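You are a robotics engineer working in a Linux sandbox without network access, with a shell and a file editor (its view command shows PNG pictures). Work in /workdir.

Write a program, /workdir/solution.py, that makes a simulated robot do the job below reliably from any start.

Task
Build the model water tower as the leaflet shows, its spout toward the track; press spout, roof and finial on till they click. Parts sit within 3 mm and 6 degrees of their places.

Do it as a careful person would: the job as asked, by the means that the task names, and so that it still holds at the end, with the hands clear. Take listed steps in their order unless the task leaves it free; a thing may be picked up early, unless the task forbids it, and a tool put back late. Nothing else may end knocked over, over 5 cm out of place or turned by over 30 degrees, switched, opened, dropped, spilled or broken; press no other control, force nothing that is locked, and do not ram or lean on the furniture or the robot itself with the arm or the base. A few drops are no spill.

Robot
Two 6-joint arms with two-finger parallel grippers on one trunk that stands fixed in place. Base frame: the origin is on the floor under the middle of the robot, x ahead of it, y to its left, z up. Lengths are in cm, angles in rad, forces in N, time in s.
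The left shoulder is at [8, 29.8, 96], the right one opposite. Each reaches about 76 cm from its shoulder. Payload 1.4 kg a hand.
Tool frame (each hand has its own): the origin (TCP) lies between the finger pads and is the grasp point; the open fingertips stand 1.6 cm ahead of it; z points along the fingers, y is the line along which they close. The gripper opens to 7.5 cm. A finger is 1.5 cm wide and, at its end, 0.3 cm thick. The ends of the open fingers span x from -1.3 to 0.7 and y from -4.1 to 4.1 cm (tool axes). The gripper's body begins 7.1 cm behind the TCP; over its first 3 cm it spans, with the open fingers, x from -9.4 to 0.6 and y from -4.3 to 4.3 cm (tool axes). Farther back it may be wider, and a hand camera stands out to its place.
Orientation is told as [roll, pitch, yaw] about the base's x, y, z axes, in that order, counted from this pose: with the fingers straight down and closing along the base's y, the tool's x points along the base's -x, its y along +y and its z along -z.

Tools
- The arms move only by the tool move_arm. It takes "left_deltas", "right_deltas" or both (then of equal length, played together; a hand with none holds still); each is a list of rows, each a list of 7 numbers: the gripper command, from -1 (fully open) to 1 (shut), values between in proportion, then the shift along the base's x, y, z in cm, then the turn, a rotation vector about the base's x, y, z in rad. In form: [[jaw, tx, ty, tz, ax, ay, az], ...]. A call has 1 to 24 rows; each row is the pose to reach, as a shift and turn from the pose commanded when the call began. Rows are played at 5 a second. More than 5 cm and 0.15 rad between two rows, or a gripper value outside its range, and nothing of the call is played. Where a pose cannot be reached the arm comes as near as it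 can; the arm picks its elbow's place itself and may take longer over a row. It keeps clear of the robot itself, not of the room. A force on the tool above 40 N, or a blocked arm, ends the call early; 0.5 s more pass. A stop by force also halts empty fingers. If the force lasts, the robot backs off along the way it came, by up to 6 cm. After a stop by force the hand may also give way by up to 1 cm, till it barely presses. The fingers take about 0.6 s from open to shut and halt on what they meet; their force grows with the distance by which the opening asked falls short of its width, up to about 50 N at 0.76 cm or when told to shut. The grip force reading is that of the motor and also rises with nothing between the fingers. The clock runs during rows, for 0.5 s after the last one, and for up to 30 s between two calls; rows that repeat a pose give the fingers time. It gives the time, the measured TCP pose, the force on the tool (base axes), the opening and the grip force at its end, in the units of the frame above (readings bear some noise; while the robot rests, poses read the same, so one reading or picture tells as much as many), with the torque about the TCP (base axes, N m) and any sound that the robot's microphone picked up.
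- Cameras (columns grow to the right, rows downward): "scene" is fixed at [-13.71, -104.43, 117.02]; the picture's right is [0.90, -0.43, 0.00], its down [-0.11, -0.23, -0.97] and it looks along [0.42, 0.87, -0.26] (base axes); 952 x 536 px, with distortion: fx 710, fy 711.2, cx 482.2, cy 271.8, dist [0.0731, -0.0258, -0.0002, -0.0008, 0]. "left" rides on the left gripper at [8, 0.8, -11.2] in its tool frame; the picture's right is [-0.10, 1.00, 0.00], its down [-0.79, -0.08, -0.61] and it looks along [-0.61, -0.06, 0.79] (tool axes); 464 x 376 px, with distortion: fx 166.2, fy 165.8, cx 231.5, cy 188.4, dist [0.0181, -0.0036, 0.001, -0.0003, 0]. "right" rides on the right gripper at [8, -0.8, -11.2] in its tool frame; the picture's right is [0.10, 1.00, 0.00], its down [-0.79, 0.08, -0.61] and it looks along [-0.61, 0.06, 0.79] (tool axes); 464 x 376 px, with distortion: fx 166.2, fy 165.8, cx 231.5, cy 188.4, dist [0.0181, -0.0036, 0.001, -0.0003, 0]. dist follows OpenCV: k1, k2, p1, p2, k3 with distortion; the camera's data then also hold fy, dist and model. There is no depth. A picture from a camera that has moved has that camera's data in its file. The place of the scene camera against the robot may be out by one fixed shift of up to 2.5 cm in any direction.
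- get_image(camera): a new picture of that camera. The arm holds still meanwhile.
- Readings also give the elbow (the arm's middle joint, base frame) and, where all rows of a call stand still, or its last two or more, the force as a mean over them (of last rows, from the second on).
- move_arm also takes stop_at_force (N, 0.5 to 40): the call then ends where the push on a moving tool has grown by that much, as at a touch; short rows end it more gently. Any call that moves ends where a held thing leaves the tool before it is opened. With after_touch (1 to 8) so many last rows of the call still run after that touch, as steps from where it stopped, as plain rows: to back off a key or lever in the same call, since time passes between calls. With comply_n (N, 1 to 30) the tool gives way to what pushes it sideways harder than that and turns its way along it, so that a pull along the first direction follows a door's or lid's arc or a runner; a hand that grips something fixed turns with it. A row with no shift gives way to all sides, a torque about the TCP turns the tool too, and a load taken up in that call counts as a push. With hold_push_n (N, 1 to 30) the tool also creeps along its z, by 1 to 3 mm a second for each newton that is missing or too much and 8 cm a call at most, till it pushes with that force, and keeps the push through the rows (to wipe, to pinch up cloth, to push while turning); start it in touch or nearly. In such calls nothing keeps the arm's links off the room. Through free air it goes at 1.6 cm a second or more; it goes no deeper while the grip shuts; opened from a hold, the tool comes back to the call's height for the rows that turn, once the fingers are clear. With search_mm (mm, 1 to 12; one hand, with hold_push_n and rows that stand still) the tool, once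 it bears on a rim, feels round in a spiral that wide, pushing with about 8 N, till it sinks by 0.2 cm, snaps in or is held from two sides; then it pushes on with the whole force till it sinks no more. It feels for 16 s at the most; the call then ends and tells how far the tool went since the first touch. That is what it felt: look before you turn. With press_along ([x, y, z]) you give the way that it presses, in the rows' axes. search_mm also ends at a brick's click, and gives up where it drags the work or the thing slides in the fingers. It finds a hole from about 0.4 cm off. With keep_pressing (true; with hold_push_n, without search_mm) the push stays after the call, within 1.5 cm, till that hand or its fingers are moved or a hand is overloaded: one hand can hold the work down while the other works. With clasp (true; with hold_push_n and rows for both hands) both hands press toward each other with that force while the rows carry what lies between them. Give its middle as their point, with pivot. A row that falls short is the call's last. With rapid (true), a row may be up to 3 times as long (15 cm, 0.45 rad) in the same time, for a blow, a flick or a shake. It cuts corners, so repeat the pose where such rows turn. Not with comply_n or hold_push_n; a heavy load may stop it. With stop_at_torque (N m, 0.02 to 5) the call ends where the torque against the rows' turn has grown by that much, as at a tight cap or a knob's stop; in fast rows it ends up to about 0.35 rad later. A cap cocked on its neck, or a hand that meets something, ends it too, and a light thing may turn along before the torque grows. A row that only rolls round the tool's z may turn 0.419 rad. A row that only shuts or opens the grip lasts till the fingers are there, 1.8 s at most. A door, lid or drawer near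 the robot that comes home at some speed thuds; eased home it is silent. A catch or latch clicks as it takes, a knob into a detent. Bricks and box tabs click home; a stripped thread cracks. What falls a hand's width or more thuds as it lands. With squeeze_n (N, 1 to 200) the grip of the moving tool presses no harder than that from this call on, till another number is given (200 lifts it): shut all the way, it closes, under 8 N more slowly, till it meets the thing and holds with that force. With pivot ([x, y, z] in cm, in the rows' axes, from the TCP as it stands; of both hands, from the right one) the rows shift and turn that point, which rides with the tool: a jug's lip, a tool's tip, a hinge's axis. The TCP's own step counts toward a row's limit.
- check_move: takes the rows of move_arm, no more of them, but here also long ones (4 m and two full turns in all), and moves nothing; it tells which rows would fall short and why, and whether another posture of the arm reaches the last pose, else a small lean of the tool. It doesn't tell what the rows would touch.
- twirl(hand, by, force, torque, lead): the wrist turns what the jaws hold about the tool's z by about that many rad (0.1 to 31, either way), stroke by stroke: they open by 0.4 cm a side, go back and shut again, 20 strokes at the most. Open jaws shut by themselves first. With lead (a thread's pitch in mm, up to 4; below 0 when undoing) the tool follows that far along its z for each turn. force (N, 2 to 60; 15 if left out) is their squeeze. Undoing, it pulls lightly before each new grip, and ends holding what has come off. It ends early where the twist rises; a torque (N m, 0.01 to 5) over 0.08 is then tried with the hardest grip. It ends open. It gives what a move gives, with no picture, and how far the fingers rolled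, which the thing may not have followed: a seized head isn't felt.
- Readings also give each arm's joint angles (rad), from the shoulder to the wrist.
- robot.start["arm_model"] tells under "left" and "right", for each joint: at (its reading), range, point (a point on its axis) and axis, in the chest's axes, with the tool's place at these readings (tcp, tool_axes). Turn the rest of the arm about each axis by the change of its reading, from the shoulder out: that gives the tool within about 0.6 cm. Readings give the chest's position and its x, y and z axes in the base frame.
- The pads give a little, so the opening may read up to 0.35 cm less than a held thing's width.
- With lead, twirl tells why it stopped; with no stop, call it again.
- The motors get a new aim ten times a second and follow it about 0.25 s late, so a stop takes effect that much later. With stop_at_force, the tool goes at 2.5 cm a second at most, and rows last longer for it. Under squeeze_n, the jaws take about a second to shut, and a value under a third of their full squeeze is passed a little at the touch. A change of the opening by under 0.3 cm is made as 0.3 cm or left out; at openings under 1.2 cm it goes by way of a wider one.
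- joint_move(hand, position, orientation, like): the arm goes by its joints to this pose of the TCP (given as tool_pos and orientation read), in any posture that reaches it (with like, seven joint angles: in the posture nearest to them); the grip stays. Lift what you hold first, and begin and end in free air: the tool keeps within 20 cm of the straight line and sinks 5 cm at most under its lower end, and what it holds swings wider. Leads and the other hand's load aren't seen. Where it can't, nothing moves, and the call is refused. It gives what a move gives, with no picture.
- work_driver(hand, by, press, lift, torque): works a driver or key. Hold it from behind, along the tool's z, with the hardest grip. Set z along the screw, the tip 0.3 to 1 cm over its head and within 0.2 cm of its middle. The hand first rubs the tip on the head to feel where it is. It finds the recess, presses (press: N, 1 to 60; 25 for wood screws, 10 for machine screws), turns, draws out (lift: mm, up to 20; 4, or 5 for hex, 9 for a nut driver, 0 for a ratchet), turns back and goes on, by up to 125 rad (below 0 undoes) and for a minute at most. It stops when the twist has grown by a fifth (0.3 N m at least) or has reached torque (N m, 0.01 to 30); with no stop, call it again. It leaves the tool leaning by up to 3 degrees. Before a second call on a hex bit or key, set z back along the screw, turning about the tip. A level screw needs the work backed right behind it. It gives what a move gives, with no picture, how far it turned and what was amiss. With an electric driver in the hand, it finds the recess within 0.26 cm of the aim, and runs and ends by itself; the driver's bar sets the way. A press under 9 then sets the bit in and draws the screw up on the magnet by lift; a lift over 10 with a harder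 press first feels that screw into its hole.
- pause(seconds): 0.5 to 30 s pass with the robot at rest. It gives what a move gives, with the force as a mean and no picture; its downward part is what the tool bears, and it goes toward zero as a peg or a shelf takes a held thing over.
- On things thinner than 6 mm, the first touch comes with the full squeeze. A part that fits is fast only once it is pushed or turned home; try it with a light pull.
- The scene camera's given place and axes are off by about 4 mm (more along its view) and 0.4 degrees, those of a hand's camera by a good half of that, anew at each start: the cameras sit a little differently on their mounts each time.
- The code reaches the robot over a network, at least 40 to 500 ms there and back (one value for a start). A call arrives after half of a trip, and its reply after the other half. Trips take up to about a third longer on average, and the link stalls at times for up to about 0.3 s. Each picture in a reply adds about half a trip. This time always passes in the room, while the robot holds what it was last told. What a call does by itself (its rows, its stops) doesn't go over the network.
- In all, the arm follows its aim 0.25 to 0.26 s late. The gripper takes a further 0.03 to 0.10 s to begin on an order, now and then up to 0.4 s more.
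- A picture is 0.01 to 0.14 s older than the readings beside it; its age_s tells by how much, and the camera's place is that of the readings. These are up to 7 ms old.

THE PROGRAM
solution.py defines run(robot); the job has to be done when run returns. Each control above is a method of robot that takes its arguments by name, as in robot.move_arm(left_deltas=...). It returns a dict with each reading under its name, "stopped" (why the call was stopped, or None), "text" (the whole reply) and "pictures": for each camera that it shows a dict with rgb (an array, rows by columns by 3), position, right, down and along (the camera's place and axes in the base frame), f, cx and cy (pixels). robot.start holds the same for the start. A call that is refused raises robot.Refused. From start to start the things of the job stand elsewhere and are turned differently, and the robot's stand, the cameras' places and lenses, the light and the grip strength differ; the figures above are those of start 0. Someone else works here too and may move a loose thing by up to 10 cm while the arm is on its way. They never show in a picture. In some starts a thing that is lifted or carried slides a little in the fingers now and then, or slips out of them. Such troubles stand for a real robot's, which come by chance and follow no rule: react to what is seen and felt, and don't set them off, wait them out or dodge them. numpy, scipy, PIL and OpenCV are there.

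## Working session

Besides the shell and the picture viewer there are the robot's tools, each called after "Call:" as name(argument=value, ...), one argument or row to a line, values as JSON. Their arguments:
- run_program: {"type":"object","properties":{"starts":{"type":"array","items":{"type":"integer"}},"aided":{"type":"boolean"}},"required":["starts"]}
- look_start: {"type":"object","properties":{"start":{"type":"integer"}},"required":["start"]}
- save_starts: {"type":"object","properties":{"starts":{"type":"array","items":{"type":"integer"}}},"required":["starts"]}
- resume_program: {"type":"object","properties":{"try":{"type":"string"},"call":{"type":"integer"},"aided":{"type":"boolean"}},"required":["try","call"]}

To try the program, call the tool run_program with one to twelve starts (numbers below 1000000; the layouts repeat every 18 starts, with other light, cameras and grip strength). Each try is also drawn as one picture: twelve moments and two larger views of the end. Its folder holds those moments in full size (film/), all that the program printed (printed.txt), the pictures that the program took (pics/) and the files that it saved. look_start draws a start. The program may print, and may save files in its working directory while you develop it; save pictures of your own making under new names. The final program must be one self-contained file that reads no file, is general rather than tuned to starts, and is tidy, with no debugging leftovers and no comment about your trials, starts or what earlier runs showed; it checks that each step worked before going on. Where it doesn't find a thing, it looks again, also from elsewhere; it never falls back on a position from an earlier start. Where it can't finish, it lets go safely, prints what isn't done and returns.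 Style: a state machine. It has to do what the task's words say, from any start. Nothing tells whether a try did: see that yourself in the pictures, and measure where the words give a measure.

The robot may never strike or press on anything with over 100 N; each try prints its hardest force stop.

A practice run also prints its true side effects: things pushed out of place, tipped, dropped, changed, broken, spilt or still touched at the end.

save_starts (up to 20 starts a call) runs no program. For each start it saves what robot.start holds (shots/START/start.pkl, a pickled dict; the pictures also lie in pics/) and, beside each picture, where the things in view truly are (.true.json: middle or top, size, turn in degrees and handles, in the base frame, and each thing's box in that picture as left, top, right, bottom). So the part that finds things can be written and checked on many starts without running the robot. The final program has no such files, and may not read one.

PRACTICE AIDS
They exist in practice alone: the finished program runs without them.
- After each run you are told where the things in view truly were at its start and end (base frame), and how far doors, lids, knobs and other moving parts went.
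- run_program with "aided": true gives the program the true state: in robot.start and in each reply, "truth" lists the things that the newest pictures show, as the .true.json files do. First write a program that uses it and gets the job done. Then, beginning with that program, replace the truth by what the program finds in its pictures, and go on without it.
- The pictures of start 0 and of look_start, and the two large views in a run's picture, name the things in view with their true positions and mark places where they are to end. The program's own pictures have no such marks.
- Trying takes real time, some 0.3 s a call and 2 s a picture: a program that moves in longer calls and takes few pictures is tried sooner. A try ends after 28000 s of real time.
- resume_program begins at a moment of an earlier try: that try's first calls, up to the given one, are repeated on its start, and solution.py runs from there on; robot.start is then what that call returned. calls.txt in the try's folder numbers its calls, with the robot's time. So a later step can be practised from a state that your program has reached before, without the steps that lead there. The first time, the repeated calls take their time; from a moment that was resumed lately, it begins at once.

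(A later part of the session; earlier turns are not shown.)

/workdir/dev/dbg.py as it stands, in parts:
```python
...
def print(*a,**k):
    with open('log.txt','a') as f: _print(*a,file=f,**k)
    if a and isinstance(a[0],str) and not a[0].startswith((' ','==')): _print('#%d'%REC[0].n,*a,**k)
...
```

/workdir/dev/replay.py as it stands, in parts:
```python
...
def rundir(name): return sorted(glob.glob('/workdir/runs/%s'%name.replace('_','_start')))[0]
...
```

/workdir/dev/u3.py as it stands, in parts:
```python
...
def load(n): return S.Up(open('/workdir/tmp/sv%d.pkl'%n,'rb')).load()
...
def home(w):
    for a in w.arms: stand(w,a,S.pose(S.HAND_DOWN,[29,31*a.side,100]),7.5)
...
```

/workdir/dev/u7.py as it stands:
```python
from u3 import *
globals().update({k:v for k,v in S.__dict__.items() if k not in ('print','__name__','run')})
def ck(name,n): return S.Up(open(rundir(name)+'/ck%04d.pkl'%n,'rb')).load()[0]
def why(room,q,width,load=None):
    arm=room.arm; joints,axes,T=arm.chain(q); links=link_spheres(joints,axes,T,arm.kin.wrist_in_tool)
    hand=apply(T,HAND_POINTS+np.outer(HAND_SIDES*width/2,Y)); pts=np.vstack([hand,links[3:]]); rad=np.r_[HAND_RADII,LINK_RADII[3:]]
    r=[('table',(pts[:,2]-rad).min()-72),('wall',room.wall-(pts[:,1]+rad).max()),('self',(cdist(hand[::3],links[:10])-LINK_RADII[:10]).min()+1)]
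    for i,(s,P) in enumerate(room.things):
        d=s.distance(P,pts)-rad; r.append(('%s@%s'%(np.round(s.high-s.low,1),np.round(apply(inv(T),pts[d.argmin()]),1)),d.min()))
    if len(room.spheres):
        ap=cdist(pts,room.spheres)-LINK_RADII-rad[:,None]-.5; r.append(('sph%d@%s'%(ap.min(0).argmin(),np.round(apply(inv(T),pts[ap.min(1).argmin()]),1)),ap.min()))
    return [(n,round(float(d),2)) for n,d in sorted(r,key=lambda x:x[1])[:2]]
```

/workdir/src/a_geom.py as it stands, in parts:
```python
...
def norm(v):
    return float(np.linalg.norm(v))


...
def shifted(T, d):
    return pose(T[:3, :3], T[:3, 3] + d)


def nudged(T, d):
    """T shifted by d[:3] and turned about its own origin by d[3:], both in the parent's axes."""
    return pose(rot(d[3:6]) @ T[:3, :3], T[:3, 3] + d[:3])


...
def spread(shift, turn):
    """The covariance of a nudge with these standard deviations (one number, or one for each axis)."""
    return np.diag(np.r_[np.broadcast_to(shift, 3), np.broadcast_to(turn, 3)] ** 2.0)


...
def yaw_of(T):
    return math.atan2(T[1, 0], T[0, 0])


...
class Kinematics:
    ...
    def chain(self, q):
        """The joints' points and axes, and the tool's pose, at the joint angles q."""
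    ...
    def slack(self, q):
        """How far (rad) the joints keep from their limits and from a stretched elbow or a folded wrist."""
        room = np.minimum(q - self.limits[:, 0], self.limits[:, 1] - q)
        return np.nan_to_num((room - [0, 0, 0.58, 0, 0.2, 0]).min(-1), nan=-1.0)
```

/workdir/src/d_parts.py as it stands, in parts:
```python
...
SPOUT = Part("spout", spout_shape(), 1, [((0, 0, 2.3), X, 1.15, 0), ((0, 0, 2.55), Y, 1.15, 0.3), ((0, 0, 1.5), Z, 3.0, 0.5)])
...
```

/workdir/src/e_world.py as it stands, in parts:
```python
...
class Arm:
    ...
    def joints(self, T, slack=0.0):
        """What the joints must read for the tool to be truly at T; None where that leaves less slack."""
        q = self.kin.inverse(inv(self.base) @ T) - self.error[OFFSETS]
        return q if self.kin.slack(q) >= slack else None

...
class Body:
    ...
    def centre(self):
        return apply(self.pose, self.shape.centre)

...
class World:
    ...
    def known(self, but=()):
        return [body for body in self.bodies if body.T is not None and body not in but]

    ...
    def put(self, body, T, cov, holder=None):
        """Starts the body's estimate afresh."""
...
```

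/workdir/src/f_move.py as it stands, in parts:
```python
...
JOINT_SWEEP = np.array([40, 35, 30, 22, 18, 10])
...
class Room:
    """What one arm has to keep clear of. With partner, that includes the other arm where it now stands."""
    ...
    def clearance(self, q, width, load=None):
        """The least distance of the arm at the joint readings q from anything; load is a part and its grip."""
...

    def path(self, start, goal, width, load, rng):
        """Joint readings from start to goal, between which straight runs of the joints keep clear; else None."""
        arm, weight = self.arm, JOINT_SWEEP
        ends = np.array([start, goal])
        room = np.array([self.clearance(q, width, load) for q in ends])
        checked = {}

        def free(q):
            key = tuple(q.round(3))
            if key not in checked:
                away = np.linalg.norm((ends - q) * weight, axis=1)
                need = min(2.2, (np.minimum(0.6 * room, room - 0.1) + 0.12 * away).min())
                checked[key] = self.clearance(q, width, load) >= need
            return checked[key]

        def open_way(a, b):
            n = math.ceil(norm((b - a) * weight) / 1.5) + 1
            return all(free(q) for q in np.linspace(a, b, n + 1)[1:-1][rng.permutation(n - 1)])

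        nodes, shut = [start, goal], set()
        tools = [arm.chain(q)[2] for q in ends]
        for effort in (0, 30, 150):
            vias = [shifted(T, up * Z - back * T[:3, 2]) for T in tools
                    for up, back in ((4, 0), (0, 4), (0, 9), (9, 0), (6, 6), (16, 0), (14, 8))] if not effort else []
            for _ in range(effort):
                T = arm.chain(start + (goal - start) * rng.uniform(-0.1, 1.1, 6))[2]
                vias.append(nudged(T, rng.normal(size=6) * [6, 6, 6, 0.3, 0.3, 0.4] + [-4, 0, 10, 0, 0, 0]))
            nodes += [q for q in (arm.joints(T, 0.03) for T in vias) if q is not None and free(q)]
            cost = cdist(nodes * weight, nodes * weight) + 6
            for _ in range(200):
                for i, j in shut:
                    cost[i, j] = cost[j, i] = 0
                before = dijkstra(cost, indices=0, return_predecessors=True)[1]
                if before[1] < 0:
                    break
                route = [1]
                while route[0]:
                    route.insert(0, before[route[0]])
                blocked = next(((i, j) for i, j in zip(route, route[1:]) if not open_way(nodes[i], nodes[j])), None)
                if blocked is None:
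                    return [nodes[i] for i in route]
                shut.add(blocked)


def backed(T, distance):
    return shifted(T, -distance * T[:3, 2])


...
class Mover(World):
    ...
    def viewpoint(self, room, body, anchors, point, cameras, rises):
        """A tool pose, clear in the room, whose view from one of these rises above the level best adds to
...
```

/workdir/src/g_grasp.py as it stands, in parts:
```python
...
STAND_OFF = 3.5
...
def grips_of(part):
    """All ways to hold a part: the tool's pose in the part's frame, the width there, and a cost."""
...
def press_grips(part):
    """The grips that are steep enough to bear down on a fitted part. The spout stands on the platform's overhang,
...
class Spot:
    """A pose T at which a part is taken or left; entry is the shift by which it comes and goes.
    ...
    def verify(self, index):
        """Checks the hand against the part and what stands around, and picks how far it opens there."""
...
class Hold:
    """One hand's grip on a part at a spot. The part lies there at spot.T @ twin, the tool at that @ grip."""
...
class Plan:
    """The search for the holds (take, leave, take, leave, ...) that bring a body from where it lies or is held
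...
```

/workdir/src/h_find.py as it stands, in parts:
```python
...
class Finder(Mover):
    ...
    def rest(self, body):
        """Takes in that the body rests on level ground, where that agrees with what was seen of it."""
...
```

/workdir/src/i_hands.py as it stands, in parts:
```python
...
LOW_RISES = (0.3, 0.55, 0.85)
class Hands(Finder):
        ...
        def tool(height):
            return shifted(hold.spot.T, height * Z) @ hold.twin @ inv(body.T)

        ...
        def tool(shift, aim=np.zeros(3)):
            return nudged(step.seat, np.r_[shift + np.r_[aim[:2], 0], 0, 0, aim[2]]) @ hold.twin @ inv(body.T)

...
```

```bash
cd /workdir/dev; export OMP_NUM_THREADS=1; cat > u8.py <<'E'
from u7 import *
for n in map(int,sys.argv[1:]):
    w=load(n); used=[]
    for st in w.steps[:4]:
        b=next(b for b in w.parts if b.part is st.part and b not in used); used.append(b); w.put(b,st.seat,spread(.1,.01)); b.base=st.base
    st=w.steps[4]; b=w.parts[4]; home(w); w.rest(b)
    print(n,'footing',w.footing.T[:2,3].round(),'%.0f'%np.degrees(yaw_of(w.footing.T)),'spout',b.centre,b.T[:3,:3].T)
    p=Plan(w,b,[],grips_of(b.part))
    for name,s in (('source',p.source),('target',Spot(p,st.seat,st.entry))):
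        n0=np.isfinite(s.cost).sum((1,2))
        for i in zip(*np.nonzero(np.isfinite(s.cost))):
            if i not in s.openings: s.verify(i)
        ok=np.isfinite(s.cost); print(' ',name,n0,ok.sum((1,2)))
        for i in list(zip(*np.nonzero(ok)))[:12]: print('      ',i[0],p.grips[i[1]][:3,1].round(1),p.grips[i[1]][:3,2].round(2),round(s.cost[i],1),s.openings[i])
    print([ (x.centre.round(1),x.name) for x in w.known([b]) if norm(x.centre-b.centre)<12])
E
python u8.py 8 17
```

```text
8 footing [46.  2.] -68 spout [24.659 34.639 72.836] [[ 0.09   0.096  0.991]
 [-0.272  0.96  -0.068]
 [-0.958 -0.263  0.113]]
  source [9 0] [0 0]
  target [117 111] [108  98]
       0 [1. 0. 0.] [ 0.   -0.1  -0.99] 1.0 2.8499999999999996
       0 [1. 0. 0.] [ 0.   -0.1  -0.99] 1.0 2.8499999999999996
       0 [1. 0. 0.] [ 0.   -0.1  -0.99] 1.0 2.8499999999999996
       0 [1. 0. 0.] [ 0.  0. -1.] 0.8 2.8499999999999996
       0 [1. 0. 0.] [ 0.  0. -1.] 0.8 2.8499999999999996
       0 [1. 0. 0.] [ 0.  0. -1.] 0.8 2.8499999999999996
       0 [1. 0. 0.] [ 0.    0.1  -0.99] 0.6 2.8499999999999996
       0 [1. 0. 0.] [ 0.    0.1  -0.99] 0.6 2.8499999999999996
       0 [1. 0. 0.] [ 0.    0.1  -0.99] 0.6 2.8499999999999996
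       0 [1. 0. 0.] [ 0.    0.21 -0.98] 0.4 2.8499999999999996
       0 [1. 0. 0.] [ 0.    0.21 -0.98] 0.4 2.8499999999999996
       0 [1. 0. 0.] [ 0.    0.21 -0.98] 0.4 2.8499999999999996
[]
17 footing [32.  6.] 152 spout [27.194 24.035 73.187] [[ 0.009 -0.009  1.   ]
 [-0.176  0.984  0.01 ]
 [-0.984 -0.176  0.007]]
  source [26 27] [7 0]
       0 [0. 1. 0.] [-0.99  0.    0.1 ] 4.3 1.75
       0 [-0. -0. -1.] [-0.99  0.1   0.  ] 4.2 4.7
       0 [-0. -0. -1.] [-0.99  0.1   0.  ] 1.6 4.7
       0 [-0. -0. -1.] [-0.98  0.21  0.  ] 4.0 4.7
       0 [-0. -0. -1.] [-0.98  0.21  0.  ] 1.4 4.7
       0 [-0. -0. -1.] [-0.95  0.31  0.  ] 1.2 4.7
       0 [-0. -0. -1.] [-0.91  0.41  0.  ] 1.2 4.7
  target [130 112] [128  93]
       0 [1. 0. 0.] [ 0.   -0.59 -0.81] 1.2 2.8499999999999996
       0 [1. 0. 0.] [ 0.   -0.59 -0.81] 1.3 2.8499999999999996
       0 [1. 0. 0.] [ 0.   -0.59 -0.81] 1.3 2.8499999999999996
       0 [1. 0. 0.] [ 0.   -0.5  -0.87] 0.7 2.8499999999999996
       0 [1. 0. 0.] [ 0.   -0.5  -0.87] 0.8 2.8499999999999996
       0 [1. 0. 0.] [ 0.   -0.5  -0.87] 0.8 2.8499999999999996
       0 [1. 0. 0.] [ 0.   -0.41 -0.91] 0.3 2.8499999999999996
       0 [1. 0. 0.] [ 0.   -0.41 -0.91] 0.3 2.8499999999999996
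       0 [1. 0. 0.] [ 0.   -0.41 -0.91] 0.3 2.8499999999999996
       0 [1. 0. 0.] [ 0.   -0.31 -0.95] 0.1 2.8499999999999996
       0 [1. 0. 0.] [ 0.   -0.31 -0.95] 0.1 2.8499999999999996
       0 [1. 0. 0.] [ 0.   -0.31 -0.95] 0.1 2.8499999999999996
[(array([32.5, 31.3, 72.8]), 'tank rack'), (array([35.4, 32.5, 74.2]), 'roof'), (array([35.1, 22.8, 73.1]), 'finial')]
```

```bash
cd /workdir/dev; export OMP_NUM_THREADS=1; cat > tt.py <<'E'
from u7 import *
w=load(8); print(w.arms[0].kin.limits, w.arms[0].kin.lengths, w.arms[0].kin.shoulder, w.arms[0].kin.points, w.arms[0].kin.wrist_in_tool)
k=w.arms[0].kin
for q3 in (0,0.2,0.3,0.42,0.5,0.63,0.8,1.0):
    q=np.array([0,0.5,q3,0.5,0,0]); p=k.chain(q)[0]; print(q3,norm(p[3]-p[1]))
E
python tt.py; sed -n 650,680p ../runs/022_start0/calls.txt | cut -c1-200; sed -n 792,812p ../runs/022_start0/log.txt | cut -c1-200
```

```text
[[-2.583  3.019]
 [-1.536  2.059]
 [ 0.035  3.054]
 [-1.536  1.536]
 [ 0.035  3.107]
 [-2.059  2.059]] [26.402070028271467, 25.227963154990476, 7.4007899709679235] [ 2.001 96.01 ] [[  6.016  30.009  91.92 ]
 [  7.846  29.198  96.01 ]
 [ 18.075  24.696 119.93 ]
 [ 41.113  14.552 118.26 ]
 [ 44.773  12.941 110.89 ]
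 [ 41.193  14.532 107.33 ]] [ -4.399   0.004 -16.623]
0 51.25910995166853
0.2 51.61974199513075
0.3 51.60676971177691
0.42 51.4210499612143
0.5 51.19441082731454
0.63 50.65175229353499
0.8 49.619982357795394
1.0 47.94842324914564
650 1079.0 s get_image
651 1081.3 s move_arm
652 1081.6 s get_image
653 1082.0 s get_image
654 1083.8 s move_arm
655 1085.5 s move_arm
656 1086.5 s move_arm
657 1087.8 s move_arm
658 1088.0 s get_image
659 1088.4 s get_image
660 1092.8 s move_arm
661 1094.0 s move_arm
662 1095.5 s move_arm
663 1097.6 s move_arm
664 1098.8 s move_arm
665 1100.3 s move_arm
666 1101.9 s move_arm
667 1103.1 s move_arm
668 1104.6 s move_arm
669 1106.1 s move_arm
670 1107.3 s move_arm
671 1108.9 s move_arm
672 1110.7 s move_arm
673 1111.9 s move_arm
674 1113.4 s move_arm
675 1115.7 s move_arm
676 1116.8 s move_arm
677 1118.8 s move_arm
678 1121.2 s move_arm
679 1122.3 s move_arm
680 1123.9 s move_arm
   #658 TRUE MOVE platform [57.8 13.4 81. ] [57.6 13.5 81.5] -82.0 7
   #658 TRUE MOVE spout [53.2 12.7 82.6] [53.1 13.  83.6] -83.0 7
   #658 TRUE MOVE roof [58.6 13.5 87.2] [59.  13.9 87.5] -26.0 7
   #658 TRUE MOVE finial [58.6 13.5 89.4] [59.3 14.  89.7] 163.0 7
   #659 TRUE MOVE tank [58.6 13.8 83.8] [59.1 13.6 83.8] 147.0 7
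   #659 TRUE MOVE spout [53.1 13.  83.6] [53.6 12.9 83.6] -84.0 7
   #659 TRUE MOVE roof [59.  13.9 87.5] [59.5 13.7 87.4] -27.0 7
   #659 TRUE MOVE finial [59.3 14.  89.7] [59.8 13.7 89.6] 162.0 7
   #658 look r foo[0.82/188] tan[0.78/39] ladder[!0.09/102]
   #659 look l foo[!0.13/76] tan[0.60/37] ladder[!0.20/32]
         ('tank rack', 1, 7.0, 76, 0.62, 0.69, 0.75, 'TAKEN') ladder err [-3.27 19.58 10.16] y78 t91
fit: the ladder has slid in the fingers
== 659 RECOVER ladder  cpu 244
== 659 CHOOSE ladder  cpu 244
== 659 PLAN ladder  cpu 244
   plan [('left', array([64.2, 15.9, 85.7]), array([ 0.12, -0.81, -0.57]), 0.24, None), ('left', array([62.2, 15.8, 82.9]), array([ 0.13, -0.8 , -0.58]), 0.24, 0.84)] 9.888285249337217
== 659 FIT ladder  cpu 245
   #660 TEXT left joints allow a turn about the tool's z of: [0.0, -0.175]
   #660 TEXT stopped in row 1 (left hand): the held thing left the tool; the commanded pose is now the measured one
fit: the ladder is not where it was
== 660 RECOVER ladder  cpu 245
```

```bash
cd /workdir; sed -n 640,700p runs/022_start0/log.txt | cut -c1-200; cat dev/ov.py
```

```text
   plan [('left', array([39.8,  6.8, 74.7]), array([-0.25, -0.45, -0.86]), 0.3, 2.0), ('left', array([62.2, 15.8, 83.4]), array([ 0.13, -0.86, -0.5 ]), 0.3, 0.8999999999999999)] 5.352863858493526
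== 531 TAKE ladder  cpu 235
   #534 look l foo[0.90/65] tre[0.81/239] ladder[0.69/52]
         ladder err [ 0.06 -0.01  0.04] y-39 t91
   #536 look l foo[0.78/72] tre[0.76/241] ladder[0.70/57]
         ladder err [0.05 0.   0.05] y-39 t91
   #538 look l foo[0.61/57] tre[0.76/209 s10] ladder[0.67/59]
         ('trestle rack', 1, 14.6, 210, 0.74, 0.76, 0.51, 'TAKEN') ('ladder', 1, 4.2, 60, 0.64, 0.67, 0.32, 'TAKEN') ladder err [-0.04  0.16  0.24] y-39 t91
   #540 look l foo[0.59/57] tre[0.75/192] ladder[0.57/60 s10]
         ('trestle rack', 1, 18.3, 190, 0.66, 0.75, 0.38, 'TAKEN') ladder err [0.09 0.22 0.29] y-39 t91
  grasp error [-0.197 -0.169  0.022  0.01   0.008 -0.003]
   #542 look l foo[0.60/54] tre[0.77/186] ladder[0.62/61]
         ladder err [0.18 0.32 0.34] y-39 t91
  grasp error [ 0.15   0.106  0.172  0.008  0.004 -0.002]
   #544 look l foo[0.61/54] tre[0.76/188] ladder[0.64/62]
         ladder err [0.22 0.33 0.36] y-39 t91
  grasp error [ 0.05   0.097 -0.028  0.002 -0.002 -0.001]
  shut 0.24 0.3 [-0.2 -0.1 -0.7]
   #548 look l foo[0.63/51] tre[0.77/242] ladder[0.54/30]
         ladder err [0.21 0.25 0.24] y-87 t91
== 548 PLAN ladder  cpu 236
   plan [('left', array([39.7,  7. , 77.4]), array([-0.23, -0.43, -0.87]), 0.24, None), ('left', array([62.2, 15.9, 83.3]), array([ 0.13, -0.86, -0.5 ]), 0.24, 0.84)] 2.1991068835035965
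== 548 FIT ladder  cpu 236
   #553 look r foo[0.81/187] tan[0.85/39] ladder[!0.40/103]
   #554 look l foo[0.69/71 s10] tan[0.88/34] ladder[0.54/30]
         ladder err [0.15 0.53 0.68] y1 t2
   #556 look r foo[0.79/190] tan[0.85/34] ladder[0.43/82]
   #557 look l foo[0.69/63] tan[0.92/34] ladder[0.57/30]
         ladder err [-0.08  0.2   0.91] y1 t2
   #559 look r foo[0.81/190] tan[0.86/34] ladder[!0.30/73]
   #560 look l foo[0.63/67] tan[0.92/35] ladder[0.59/30]
         ladder err [-0.07  0.33  0.82] y1 t4
   #562 look r foo[0.81/189] tan[0.87/34] ladder[!0.29/69]
   #563 look l foo[0.68/65] tan[0.94/35] ladder[0.59/30]
         ladder err [-0.11  0.37  0.93] y0 t4
  hover [0. 0. 0.] [-0.04  -0.072  0.94  -0.003  0.    -0.005]
   #565 look r foo[0.81/190] tan[0.89/33] ladder[!0.30/70]
   #566 look l foo[0.68/64] tan[0.93/35] ladder[0.59/30]
         ladder err [-0.09  0.3   0.81] y0 t4
  hover [0. 0. 0.] [ 0.016 -0.007  1.215  0.002 -0.005 -0.001]
     over 0.15 sunk 0.01 [ 0.5 -0.4  1.4]
     over 0.4 sunk 0.03 [2.5 0.6 2.1]
     over 0.7 sunk 0.13 [-8.9 -1.3  4. ]
   #571 look r foo[0.82/189] tan[0.86/33] ladder[!0.35/72]
   #572 look l foo[0.69/66] tan[0.92/35] ladder[0.60/30]
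         ladder err [-0.07  0.31  0.82] y0 t3
  hover [0. 0. 0.] [-0.011 -0.016  1.125  0.     0.002 -0.004]
     over 0.15 sunk 0.01 [-3.8 -0.5  1.7]
     over 0.4 sunk 0.03 [5.1 1.8 2.7]
     over 0.7 sunk 0.09 [-4.6  1.2  3. ]
   #577 look r foo[0.82/189] tan[0.87/33] ladder[!0.31/69]
   #578 look l foo[0.68/65] tan[0.93/35] ladder[0.59/30]
         ladder err [-0.15  0.3   0.8 ] y0 t3
  hover [-0.041  0.037  0.   ] [-0.077 -0.083  1.109 -0.009  0.    -0.002]
   #580 look r foo[0.81/189] tan[0.85/33] ladder[!0.31/66]
   #581 look l foo[0.67/68] tan[0.94/34] ladder[0.60/30]
         ladder err [-0.08  0.33  0.82] y0 t3
  hover [-0.041  0.037  0.   ] [-0.092  0.004  0.923 -0.    -0.002  0.001]
     over 0.15 sunk -0.07 [-4.5 -1.   1.8]
     over 0.4 sunk -0.00 [2.1 1.3 2. ]
     over 0.7 sunk 0.09 [-5.6 -1.7  3.6]
"""python dev/ov.py RUN_startS a b [raw] | python dev/ov.py RUN n,n,n [raw]"""
import sys,glob,cv2,numpy as np
d=sorted(glob.glob('/workdir/runs/%s'%sys.argv[1].replace('_','_start')+('' if '_' in sys.argv[1] else '*')))[0]; raw='raw' in sys.argv
want=set(map(int,sys.argv[2].split(','))) if ',' in sys.argv[2] else set(range(int(sys.argv[2]),int(sys.argv[3])+1))
ims=[cv2.imread(f) for f in sorted(glob.glob(d+'/o/*.jpg')) if int(f[-8:-4]) in want]
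if not raw: ims=[i[:,:i.shape[1]//2] for i in ims]
c=min(len(ims),2 if raw else 5)
while len(ims)%c: ims.append(ims[0]*0)
cv2.imwrite('/workdir/m.png',np.vstack([np.hstack(ims[i:i+c]) for i in range(0,len(ims),c)]))
```

```bash
cd /workdir; python dev/ov.py 022_0 544,548,553,554,556,563 raw
```

```text
(no output)
```

View /workdir/m.png

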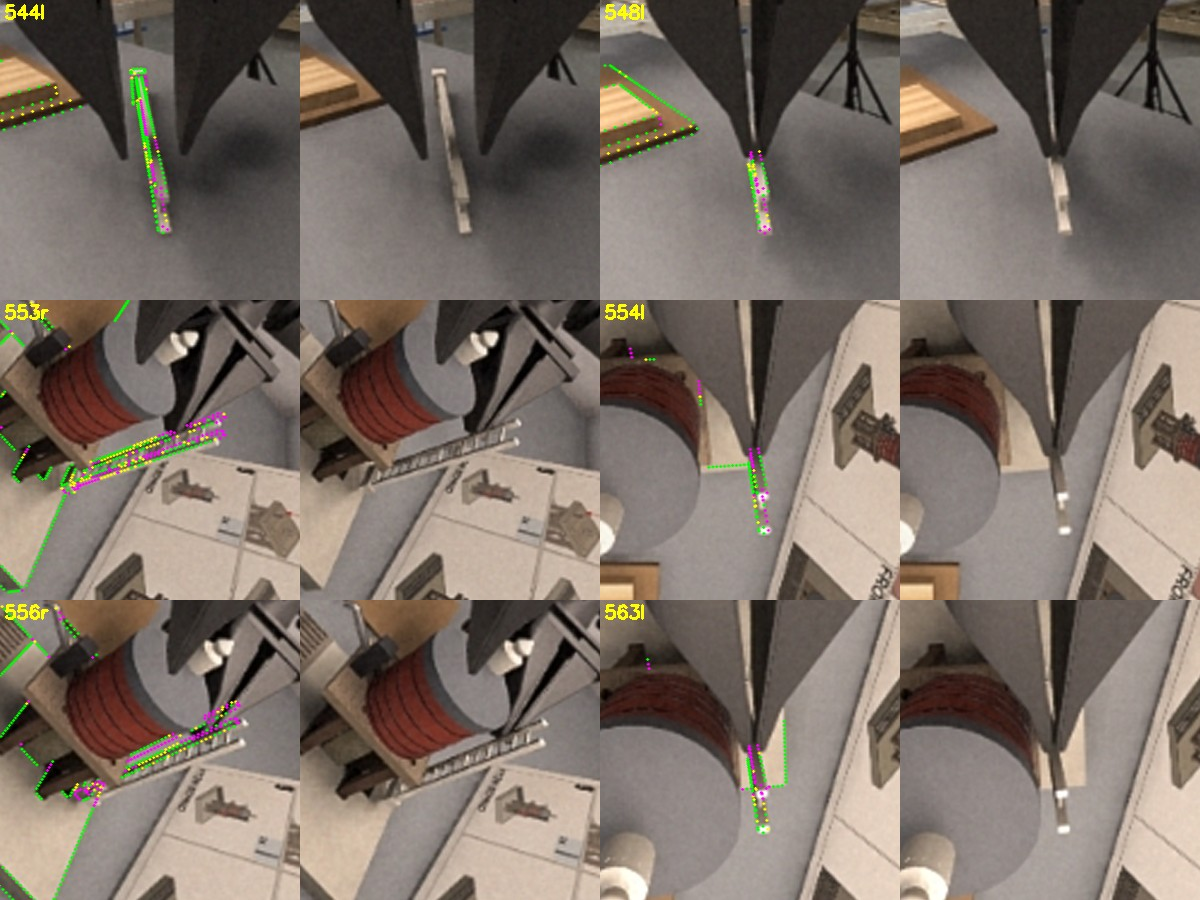

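```bash
cd /workdir; cat > dev/fs.py <<'E'
"""fit statistics of runs: python dev/fs.py 022*"""
import sys,glob,re
for pat in sys.argv[1:]:
  for f in sorted(glob.glob('/workdir/runs/%s/log.txt'%pat)):
    t=open(f).read(); out=[]
    for m in re.finditer(r'== (\d+) FIT (.*?)  cpu.*?(?=\n== |\Z)',t,re.S):
        name=m.group(2); key=name[-6:]; s=m.group(0)
        pecks=len(re.findall(r'over 0.15 |over 0.05 ',s)); looks=re.findall(r'#(\d+) look (\w) .*',s)
        fits=[re.findall(re.escape(key)+r'\[!?([\d.]+)/(\d+)',l) for l in s.split('\n') if ' look ' in l]
        fits=[(float(x[-1][0]),int(x[-1][1])) if x else (0,0) for x in fits]
        tr=re.findall(r'\nfit: (.*)',s)
        out.append('%s p%d l%d %s%s'%(name[-6:-2],pecks,len(looks),'/'.join('%.0f'%(100*a) for a,b in fits[-2:]),' !'+tr[0][-18:] if tr else ''))
    print(f.split('/')[-2][1:].replace('start',''),' | '.join(out))
E
python dev/fs.py '019*' '020*' '021*' '022*'
```

```text
20_0 casi p1 l14 73/76 | be p1 l12 67/45 | be p8 l46 55/63 | atfo p1 l10 50/76 | spo p1 l22 56/26 | ta p1 l14 71/46 | ro p1 l10 59/48 | fini p1 l8 54/65 | ladd p1 l12 62/47
20_13 casi p3 l14 56/61 | be p1 l10 76/43 | be p1 l10 60/69 | atfo p1 l8 52/81 | spo p1 l20 57/31 | ta p1 l8 74/48 | ro p1 l14 56/61 | fini p2 l12 68/72 | ladd p1 l8 45/46
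20_2 casi p1 l8 61/38 | be p0 l14 64/33 !and is out of date | be p0 l2 83/56 !and is out of date | be p2 l24 52/31 !and is out of date | be p0 l10 60/18 !and is out of date | be p0 l2 57/57 !and is out of date | be p5 l32 52/31 | be p1 l14 59/63 | atfo p1 l12 46/61 | spo p1 l24 57/39 | ta p1 l12 65/52 | ro p1 l8 55/66 | fini p1 l10 86/57 | ladd p1 l8 55/0
20_7 casi p11 l70 69/51 | be p1 l8 77/42 | be p1 l10 75/33 | atfo p2 l28 57/84 !and is out of date | atfo p0 l0  !eft arm fell short | atfo p1 l24 57/63 !and is out of date | atfo p0 l2 76/71 !s not where it was | be p1 l10 43/59 | atfo p1 l8 57/64 | spo p1 l18 65/58
21_13 
22_0 casi p2 l13 69/78 | be p1 l9 71/52 | be p1 l9 79/68 | atfo p1 l8 62/65 | spo p1 l21 56/45 | ta p1 l9 65/48 | ro p2 l12 58/48 | fini p1 l9 68/35 | ladd p9 l50 31/56 !ing above its seat | ladd p0 l2 9/20 !lid in the fingers | ladd p0 l0  !s not where it was
22_3 casi p1 l13 67/63 | be p1 l9 76/55 | be p1 l9 57/45 | atfo p1 l12 77/67 | spo p1 l21 65/56 | ta p1 l8 75/52 | ro p1 l8 52/67 | fini p1 l9 84/43 | ladd p1 l17 61/64
22_4 casi p1 l11 63/61 | be p1 l11 53/58 | be p2 l23 52/44 | atfo p1 l12 71/77 | spo p1 l23 45/43 | ta p1 l10 61/50 | ro p1 l9 59/60 | fini p1 l9 75/67 | ladd p1 l11 49/57
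22_7 casi p1 l13 75/72 | be p1 l11 66/50 | be p1 l11 43/63 | atfo p1 l10 65/87 | spo p2 l31 57/60 | ta p1 l12 53/87 | ro p1 l9 62/65 | fini p1 l13 76/31 | ladd p1 l10 63/0
```

```bash
cd /workdir/dev; export OMP_NUM_THREADS=1; cat > tt.py <<'E'
from u7 import *
for name in ('022_0','022_3','022_4','022_7'):
    out=[]
    for m in re.finditer(r'== (\d+) (FIT|SET_DOWN) ',open(rundir(name)+'/log.txt').read()):
        try: w=ck(name,int(m.group(1)))
        except Exception as e: continue
        b=w.body
        if not b.holder: continue
        c=w.cov[np.ix_(b.slot,b.slot)]
        out.append('%s%s %.2f'%(b.name[-6:-2],'*'*(m.group(2)!='FIT'),np.sqrt(np.trace(c[:3,:3]))))
    print(name,' | '.join(out))
E
python tt.py; grep -n "no clear way" -B6 ../runs/022_start7/log.txt | cut -c1-220 | head -40
```

```text
022_0 casi 0.14 | be 0.12 | be 0.11 | atfo 0.09 | spo* 0.12 | spo* 0.13 | spo 0.11 | ta 0.08 | ro 0.08 | fini 0.20 | ladd* 0.17 | ladd 0.26 | ladd 0.26 | ladd 0.26
022_3 casi 0.12 | be 0.11 | be 0.11 | atfo 0.09 | spo* 0.11 | spo 0.11 | ta 0.07 | ro 0.08 | fini 0.13 | ladd 0.13
022_4 casi 0.12 | be 0.11 | be 0.10 | atfo 0.09 | spo* 0.12 | spo* 0.12 | spo 0.14 | ta 0.07 | ro 0.08 | fini 0.13 | ladd 0.14
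022_7 casi 0.12 | be 0.11 | be 0.10 | atfo 0.08 | spo* 0.12 | spo 0.13 | ta 0.08 | ro 0.08 | fini 0.13 | ladd 0.14
414-      truth [31.2 -1.  82.8] (-65.0, 0) est [31.058 -0.909 82.708] -66 1
415-== 354 REGRIP spout  cpu 138
416-   plan [('left', array([32.3, -0.4, 82.3]), array([ 0.75,  0.34, -0.56]), np.float64(3.991415788915006), np.float64(5.691415788915006))]
417-== 354 PRESS spout  cpu 138
418-   #357 look l foo[0.67/232] tre[0.88/28] spout[0.69/34]
419-         spout err [ 0.17  0.01 -0.07] y1 t0
420:press: no clear way for the left arm
--
439-  check [ 0.007 -0.027  0.145 -0.005  0.018  0.011] lean 0.06
440-== 367 CHOOSE spout  cpu 142
441-      truth [31.2 -1.  82.8] (-65.0, 0) est [31.037 -0.894 82.729] -65 1
442-== 367 REGRIP spout  cpu 142
443-   plan [('right', array([32.3, -1. , 82.4]), array([ 0.06,  0.99, -0.16]), np.float64(4.130108957400519), np.float64(5.830108957400519))]
444-== 367 PRESS spout  cpu 142
445:press: no clear way for the right arm
--
464-  check [ 0.007 -0.02   0.152 -0.011  0.018  0.038] lean 0.03
465-== 377 CHOOSE spout  cpu 147
466-      truth [31.2 -1.  82.8] (-65.0, 0) est [31.029 -0.915 82.748] -64 1
467-== 377 REGRIP spout  cpu 147
468-   plan [('right', array([32.2, -0.3, 82.4]), array([ 0.78,  0.27, -0.56]), np.float64(3.991415788915006), np.float64(5.691415788915006))]
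469-== 377 PRESS spout  cpu 147
470:press: no clear way for the right arm
```

```bash
cd /workdir/dev; export OMP_NUM_THREADS=1; python - <<'E'
s=open('/workdir/src/a_geom.py').read()
old=s[s.index("        room = np.minimum(q - self.limits"):]
new='''        room = np.minimum(q - self.limits[:, 0] - [0, 0, 0.58, 0, 0.2, 0], self.limits[:, 1] - q - [0, 0, 0.1, 0, 0.2, 0])
        return np.nan_to_num(room.min(-1), nan=-1.0)
'''
open('/workdir/src/a_geom.py','w').write(s.replace(old,new))
E
cat > tt.py <<'E'
from u7 import *
for n in (354,367,377):
    w=ck('022_7',n); h=w.hold; a=h.arm; room=Room(w,a); so=backed(h.tool,STAND_OFF); q=a.joints(so)
    print(n,a.name,'q',q,'slack %.2f'%a.slack(so),why(room,q,h.opening),why(room,q,7.5), 'width',a.width, h.opening)
    t=time.process_time()
    for i in range(200): room.clearance(q,h.opening)
    print('  ms',(time.process_time()-t)*5)
    for width in (h.opening,7.5):
        t=time.process_time(); r=room.path(a.q,q,width,None,w.rng); print('  ',width,r and len(r),time.process_time()-t)
E
python tt.py
```

```text
354 left q [1.247 0.873 1.415 1.022 2.526 0.23 ] slack 0.38 [('[19.3  8.8 21.5]@[-9.3  3.1 -4.6]', 0.46), ('[1.2 4.2 3.1]@[0.6 2.8 1.5]', 1.65)] [('[19.3  8.8 21.5]@[-9.4  3.4 -5.1]', 0.67), ('[38.5 84.  11.5]@[ 0.7 -4.4 -8.2]', 1.89)] width 6.5 5.691415788915006
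  ms 0.8248420300000003
   5.691415788915006 4 0.778295561
   7.5 3 0.4399844209999999Traceback (most recent call last):
  File "/workdir/dev/tt.py", line 3, in <module>
    w=ck('022_7',n); h=w.hold; a=h.arm; room=Room(w,a); so=backed(h.tool,STAND_OFF); q=a.joints(so)
                                 ^^^^^
AttributeError: 'NoneType' object has no attribute 'arm'
```

```bash
cd /workdir/dev; export OMP_NUM_THREADS=1; ls ../runs/022_start7/ck03*; sed -n 416,475p ../runs/022_start7/log.txt | cut -c1-170 | grep -v look; cat > tt.py <<'E'
from u7 import *
w=ck('022_7',354)
for a in w.arms: print(a.name,a.tool[:3,3],a.tool[:3,2],a.width)
G=press_grips(SPOUT); b=w.body
p=Plan(w,b,[],G,0*Z); s=p.source
for i in zip(*np.nonzero(np.isfinite(s.cost))):
    if i not in s.openings: s.verify(i)
home(w)
idx=sorted(zip(*np.nonzero(np.isfinite(s.cost))),key=lambda i:s.cost[i]+p.costs[i[1]])
for i in idx[:14]:
    h=Hold(s,i); a=h.arm; room=Room(w,a); so=backed(h.tool,STAND_OFF); q=a.joints(so)
    t=time.process_time(); r=room.path(a.q,q,7.5,None,w.rng)
    print(a.name,'%.1f'%(s.cost[i]+p.costs[i[1]]),h.tool[:3,2],h.tool[:3,0],'slack %.2f'%a.slack(so),why(room,q,7.5),r and len(r),'%.1f'%(time.process_time()-t))
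E
python tt.py
```

```text
../runs/022_start7/ck0318.pkl
../runs/022_start7/ck0324.pkl
../runs/022_start7/ck0326.pkl
../runs/022_start7/ck0352.pkl
../runs/022_start7/ck0354.pkl
../runs/022_start7/ck0358.pkl
../runs/022_start7/ck0362.pkl
../runs/022_start7/ck0367.pkl
../runs/022_start7/ck0372.pkl
../runs/022_start7/ck0377.pkl
../runs/022_start7/ck0382.pkl
../runs/022_start7/ck0387.pkl
../runs/022_start7/ck0392.pkl
   plan [('left', array([32.3, -0.4, 82.3]), array([ 0.75,  0.34, -0.56]), np.float64(3.991415788915006), np.float64(5.691415788915006))]
== 354 PRESS spout  cpu 138
         spout err [ 0.17  0.01 -0.07] y1 t0
press: no clear way for the left arm
== 358 RECOVER spout  cpu 140
== 358 CHOOSE spout  cpu 140
      truth [31.2 -1.  82.8] (-65.0, 0) est [31.122 -0.888 82.718] -66 1
== 358 CHECK platform  cpu 140
         atform err [ 0.22  0.02 -0.01] y1 t0
  check [ 0.001  0.014  0.046 -0.005  0.002  0.004] lean 0.17
         atform err [ 0.1  -0.    0.03] y1 t0
  check [-0.065  0.014  0.09  -0.005  0.003  0.005] lean 0.06
== 362 CHOOSE platform  cpu 141
      truth [35.4  1.  81. ] (-65.0, 0) est [35.262  1.09  81.014] -65 0
== 362 CHECK spout  cpu 141
         spout err [ 0.07  0.   -0.06] y1 t0
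  check [-0.001 -0.05   0.143 -0.013  0.019  0.005] lean 0.05
         spout err [ 0.08  0.01 -0.05] y1 t0
  check [ 0.007 -0.027  0.145 -0.005  0.018  0.011] lean 0.06
== 367 CHOOSE spout  cpu 142
      truth [31.2 -1.  82.8] (-65.0, 0) est [31.037 -0.894 82.729] -65 1
== 367 REGRIP spout  cpu 142
   plan [('right', array([32.3, -1. , 82.4]), array([ 0.06,  0.99, -0.16]), np.float64(4.130108957400519), np.float64(5.830108957400519))]
== 367 PRESS spout  cpu 142
press: no clear way for the right arm
== 367 RECOVER spout  cpu 145
== 367 CHOOSE spout  cpu 145
      truth [31.2 -1.  82.8] (-65.0, 0) est [31.037 -0.894 82.729] -65 1
== 367 CHECK platform  cpu 145
         atform err [0.09 0.01 0.04] y1 t0
  check [-0.059  0.034  0.104 -0.002  0.003  0.007] lean 0.05
         atform err [0.08 0.01 0.04] y1 t0
  check [-0.054  0.038  0.102 -0.002  0.003  0.007] lean 0.04
== 372 CHOOSE platform  cpu 146
      truth [35.4  1.  81. ] (-65.0, 0) est [35.239  1.093 81.026] -65 0
== 372 CHECK spout  cpu 146
         ('spout', 1, 3.7, 41, 0.57, 0.66, 0.08, 'TAKEN') spout err [ 0.08 -0.02  0.  ] y1 t0
  check [-0.011 -0.094  0.153 -0.057  0.025  0.044] lean 0.03
         spout err [ 0.08 -0.01 -0.03] y1 t0
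  check [ 0.007 -0.02   0.152 -0.011  0.018  0.038] lean 0.03
== 377 CHOOSE spout  cpu 147
      truth [31.2 -1.  82.8] (-65.0, 0) est [31.029 -0.915 82.748] -64 1
== 377 REGRIP spout  cpu 147
   plan [('right', array([32.2, -0.3, 82.4]), array([ 0.78,  0.27, -0.56]), np.float64(3.991415788915006), np.float64(5.691415788915006))]
== 377 PRESS spout  cpu 147
press: no clear way for the right arm
== 377 RECOVER spout  cpu 150
== 377 CHOOSE spout  cpu 150
      truth [31.2 -1.  82.8] (-65.0, 0) est [31.029 -0.915 82.748] -64 1
== 377 CHECK platform  cpu 150
left [36.191  2.45  87.332] [-0.202 -0.388 -0.899] 6.5
right [34.376 -4.075 85.743] [-0.368  0.836 -0.406] 2.05
left 1.4 [ 0.75   0.343 -0.566] [-0.412  0.911  0.006] slack 0.39 [('[38.5 84.  11.5]@[ 0.7 -4.4 -8.2]', 1.86), ('[1.2 4.2 3.1]@[0.6 3.8 1.5]', 2.45)] 3 0.7
left 1.4 [ 0.789  0.246 -0.563] [-0.332  0.942 -0.053] slack 0.38 [('[38.5 84.  11.5]@[ 0.7 -4.4 -8.2]', 1.42), ('[1.2 4.2 3.1]@[0.6 3.8 1.5]', 2.41)] 3 0.2
left 1.4 [ 0.819  0.146 -0.555] [-0.247  0.962 -0.112] slack 0.38 [('[38.5 84.  11.5]@[ 0.7 -4.4 -8.2]', 1.1), ('[1.2 4.2 3.1]@[0.6 3.8 1.5]', 2.36)] 3 0.5
left 1.5 [ 0.702  0.436 -0.562] [-0.488  0.87   0.065] slack 0.26 [('[38.5 84.  11.5]@[ 0.7 -4.4 -8.2]', 2.34), ('[1.2 4.2 3.1]@[-0.6  3.8  1.5]', 2.42)] None 0.7
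right 1.7 [ 0.143  0.954 -0.262] [-0.898  0.236  0.371] slack 0.29 [('[19.  22.   1.6]@[-9.3 -7.  -4.6]', 2.0), ('[5.8 7.7 1.6]@[-1.  -3.8  1. ]', 2.2)] 4 0.1
right 1.7 [ 0.236  0.924 -0.3  ] [-0.878  0.335  0.342] slack 0.28 [('[19.  22.   1.6]@[-9.3 -7.  -4.6]', 1.76), ('[1.2 4.2 3.1]@[-0.6 -3.8  1.5]', 2.36)] 3 0.1
right 1.8 [ 0.326  0.884 -0.334] [-0.849  0.43   0.308] slack 0.22 [('[19.  22.   1.6]@[-9.3 -7.  -4.6]', 2.2), ('[1.2 4.2 3.1]@[0.1 3.8 1.5]', 2.44)] 3 0.1
right 1.9 [ 0.281  0.864 -0.417] [-0.808  0.448  0.383] slack 0.29 [('[1.2 4.2 3.1]@[-0.4  3.8  1.5]', 2.29), ('[19.  22.   1.6]@[-9.3 -7.  -4.6]', 2.67)] 3 0.1
right 1.9 [ 0.413  0.835 -0.364] [-0.81   0.52   0.272] slack 0.16 [('[38.5 84.  11.5]@[  7.6  -1.6 -10.6]', 2.31), ('[1.2 4.2 3.1]@[0.1 3.8 1.5]', 2.42)] 4 0.1
right 2.0 [ 0.496  0.776 -0.39 ] [-0.762  0.604  0.232] slack 0.13 [('[38.5 84.  11.5]@[  7.6  -1.6 -10.6]', 2.23), ('[1.2 4.2 3.1]@[-0.4  3.8  1.5]', 2.42)] 3 0.2
right 2.0 [ 0.364  0.813 -0.454] [-0.774  0.535  0.338] slack 0.23 [('[1.2 4.2 3.1]@[-0.4  3.8  1.5]', 2.28), ('[5.8 7.7 1.6]@[-0.6 -3.8  1.5]', 2.85)] 3 0.1
right 2.0 [ 0.195  0.907 -0.374] [-0.833  0.355  0.425] slack 0.37 [('[19.  22.   1.6]@[-9.3 -7.  -4.6]', 2.07), ('[1.2 4.2 3.1]@[-0.4  3.8  1.5]', 2.25)] 3 0.1
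right 2.1 [ 0.573  0.708 -0.413] [-0.706  0.682  0.19 ] slack 0.08 [('[38.5 84.  11.5]@[  7.6  -1.6 -10.6]', 2.22), ('[1.2 4.2 3.1]@[-0.4  3.8  1.5]', 2.42)] 4 1.4
right 2.2 [ 0.443  0.753 -0.487] [-0.732  0.617  0.288] slack 0.18 [('[1.2 4.2 3.1]@[-0.6  3.8  1.5]', 2.28), ('[5.8 7.7 1.6]@[-0.6 -3.8  1.5]', 2.94)] 3 0.0
```

```bash
cd /workdir/dev; export OMP_NUM_THREADS=1; python - <<'E'
s=open('/workdir/src/f_move.py').read()
i=s.index("    def path(self"); j=s.index("def backed(")
new='''    def path(self, start, goal, width, load, rng):
        """Joint readings from start to goal, between which straight runs of the joints keep clear; else None.
        The harder the way is to find, the less room it has to leave."""
        arm, ends, nodes = self.arm, np.array([start, goal]), [start, goal]
        tools = [arm.chain(q)[2] for q in ends]
        room = lru_cache(maxsize=None)(lambda q: self.clearance(np.array(q), width, load))
        least = np.array([min(0.6 * room(tuple(q)), room(tuple(q)) - 0.1) for q in ends])

        def free(q):
            away = np.linalg.norm((ends - q) * JOINT_SWEEP, axis=1)
            return room(tuple(q)) >= min(margin, (least + 0.055 * margin * away).min())

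        def open_way(a, b):
            n = math.ceil(norm((b - a) * JOINT_SWEEP) / min(margin, 1.5)) + 1
            return all(free(q) for q in np.linspace(a, b, n + 1)[1:-1][rng.permutation(n - 1)])

        for effort, margin in ((0, 2.2), (20, 2.2), (60, 2.2), (60, 1.4), (150, 0.9)):
            vias = [shifted(backed(T, back), up * Z) for T in tools if not effort
                    for up, back in ((4, 0), (0, 4), (0, 9), (9, 0), (6, 6), (16, 0), (14, 8))]
            for i in range(effort):
                midway = arm.chain(start + (goal - start) * rng.uniform(-0.1, 1.1, 6))[2]
                for T, far in ((midway, 1), (backed(tools[i % 2], 2), rng.uniform(0.1, 1))):
                    vias.append(nudged(T, far * rng.normal([-2, 0, 10, 0, 0, 0], [6, 6, 6, 0.3, 0.3, 0.4])))
            nodes += [q for q in (arm.joints(T, 0.02) for T in vias) if q is not None and free(q)]
            cost = (cdist(nodes * JOINT_SWEEP, nodes * JOINT_SWEEP) + 6) ** (1.0 if effort < 50 else 1.3)
            for _ in range(300):
                before, route = dijkstra(cost, indices=0, return_predecessors=True)[1], [1]
                if before[1] < 0:
                    break
                while route[0]:
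                    route.insert(0, before[route[0]])
                blocked = next(((i, j) for i, j in zip(route, route[1:]) if not open_way(nodes[i], nodes[j])), None)
                if blocked is None:
                    return [nodes[i] for i in route]
                cost[blocked] = cost[blocked[::-1]] = 0


'''
open('/workdir/src/f_move.py','w').write(s[:i]+new+s[j:])
E
cat > u9.py <<'E'
from u7 import *
G=press_grips(SPOUT); rng=np.random.default_rng(1)
for n in map(int,sys.argv[1:]):
    w=load(n); used=[]
    for st in w.steps[:5]:
        b=next(b for b in w.parts if b.part is st.part and b not in used); used.append(b); w.put(b,st.seat,spread(.1,.01)); b.base=st.base
    home(w); p=Plan(w,b,[],G,0*Z); s=p.source
    for i in zip(*np.nonzero(np.isfinite(s.cost))):
        if i not in s.openings: s.verify(i)
    idx=sorted(zip(*np.nonzero(np.isfinite(s.cost))),key=lambda i:s.cost[i]+p.costs[i[1]]); out=[]
    for i in idx[:24:3]:
        h=Hold(s,i); a=h.arm; room=Room(w,a); q=a.joints(backed(h.tool,STAND_OFF))
        V=w.viewpoint(room,b,[],b.centre,[(a,h.tool@a.mount)],LOW_RISES)
        for q0 in (a.q,a.joints(V)):
            t=time.process_time(); r=room.path(q0,q,7.5,None,w.rng); out.append('%s/%.0f'%(r and len(r),time.process_time()-t))
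    print(n,len(idx),' '.join(out),flush=True)
E
(python u9.py 7 0 1 2 3 4 5 6 8 > ../tmp/a.txt 2>&1 &  python u9.py 9 10 11 12 13 14 15 16 17 > ../tmp/b.txt 2>&1; wait); cat ../tmp/a.txt ../tmp/b.txt
```

```text
7 62 3/0 4/1 3/0 4/0 3/0 4/0 3/0 4/0 4/0 4/1 3/1 3/2 4/1 4/1 4/0 5/0
0 221 3/0 4/0 3/0 3/0 3/0 4/0 3/0 3/0 3/0 3/0 2/0 4/0 3/0 4/0 3/0 4/0
1 12 3/0 3/0 2/0 4/0 2/0 4/0 2/0 3/0
2 110 3/0 4/0 3/0 3/0 3/0 3/0 4/0 4/0 4/0 4/0 4/0 4/0 4/0 4/0 4/0 4/0
3 1 2/0 4/0
4 40 2/0 3/0 2/0 4/0 2/0 3/0 2/0 3/0 2/0 4/0 2/0 5/0 2/0 5/0 2/0 4/0
5 61 2/0 4/0 2/0 4/0 2/0 4/0 3/0 4/0 3/0 4/0 2/0 4/0 2/0 4/0 2/0 3/0
6 128 2/0 4/0 2/0 4/0 3/0 3/0 3/0 4/0 3/0 4/0 3/0 4/0 3/0 4/0 3/0 4/0
8 166 3/0 4/0 3/0 4/0 3/0 4/0 3/0 5/0 3/0 4/0 3/0 4/0 3/0 4/0 4/0 4/0
9 18 2/0 3/0 2/0 3/0 2/0 3/0 2/0 3/0 2/0 4/0 2/0 3/0
10 170 3/0 4/0 4/0 4/0 4/0 4/0 3/0 4/0 4/0 4/0 3/0 4/0 2/0 3/0 4/0 4/0
11 81 3/0 4/0 2/0 4/0 3/0 4/0 3/0 4/0 4/0 5/0 2/0 4/0 2/0 4/0 2/0 4/0
12 224 3/0 4/0 3/0 4/0 3/0 4/0 3/0 4/0 3/0 3/0 3/0 4/0 2/0 4/0 3/0 4/0
13 99 4/0 3/0 3/0 4/0 4/0 3/0 3/0 5/0 4/0 4/0 3/0 4/0 3/0 3/1 3/0 3/0
14 171 2/0 4/0 4/0 4/0 2/0 4/0 2/0 4/0 4/0 4/0 3/0 4/0 2/0 4/0 2/0 4/0
15 93 2/0 3/0 2/0 3/0 2/0 3/0 2/0 4/0 3/0 4/0 2/0 3/0 2/0 3/0 2/0 4/0
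16 38 3/0 4/0 2/0 4/0 2/0 4/0 2/0 3/0 4/0 4/0 2/0 4/0 2/0 4/0 2/0 4/0
17 27 2/0 4/0 2/0 4/0 2/0 4/0 3/0 4/0 2/0 4/0 3/0 3/0 2/0 4/0 2/0 4/0
```

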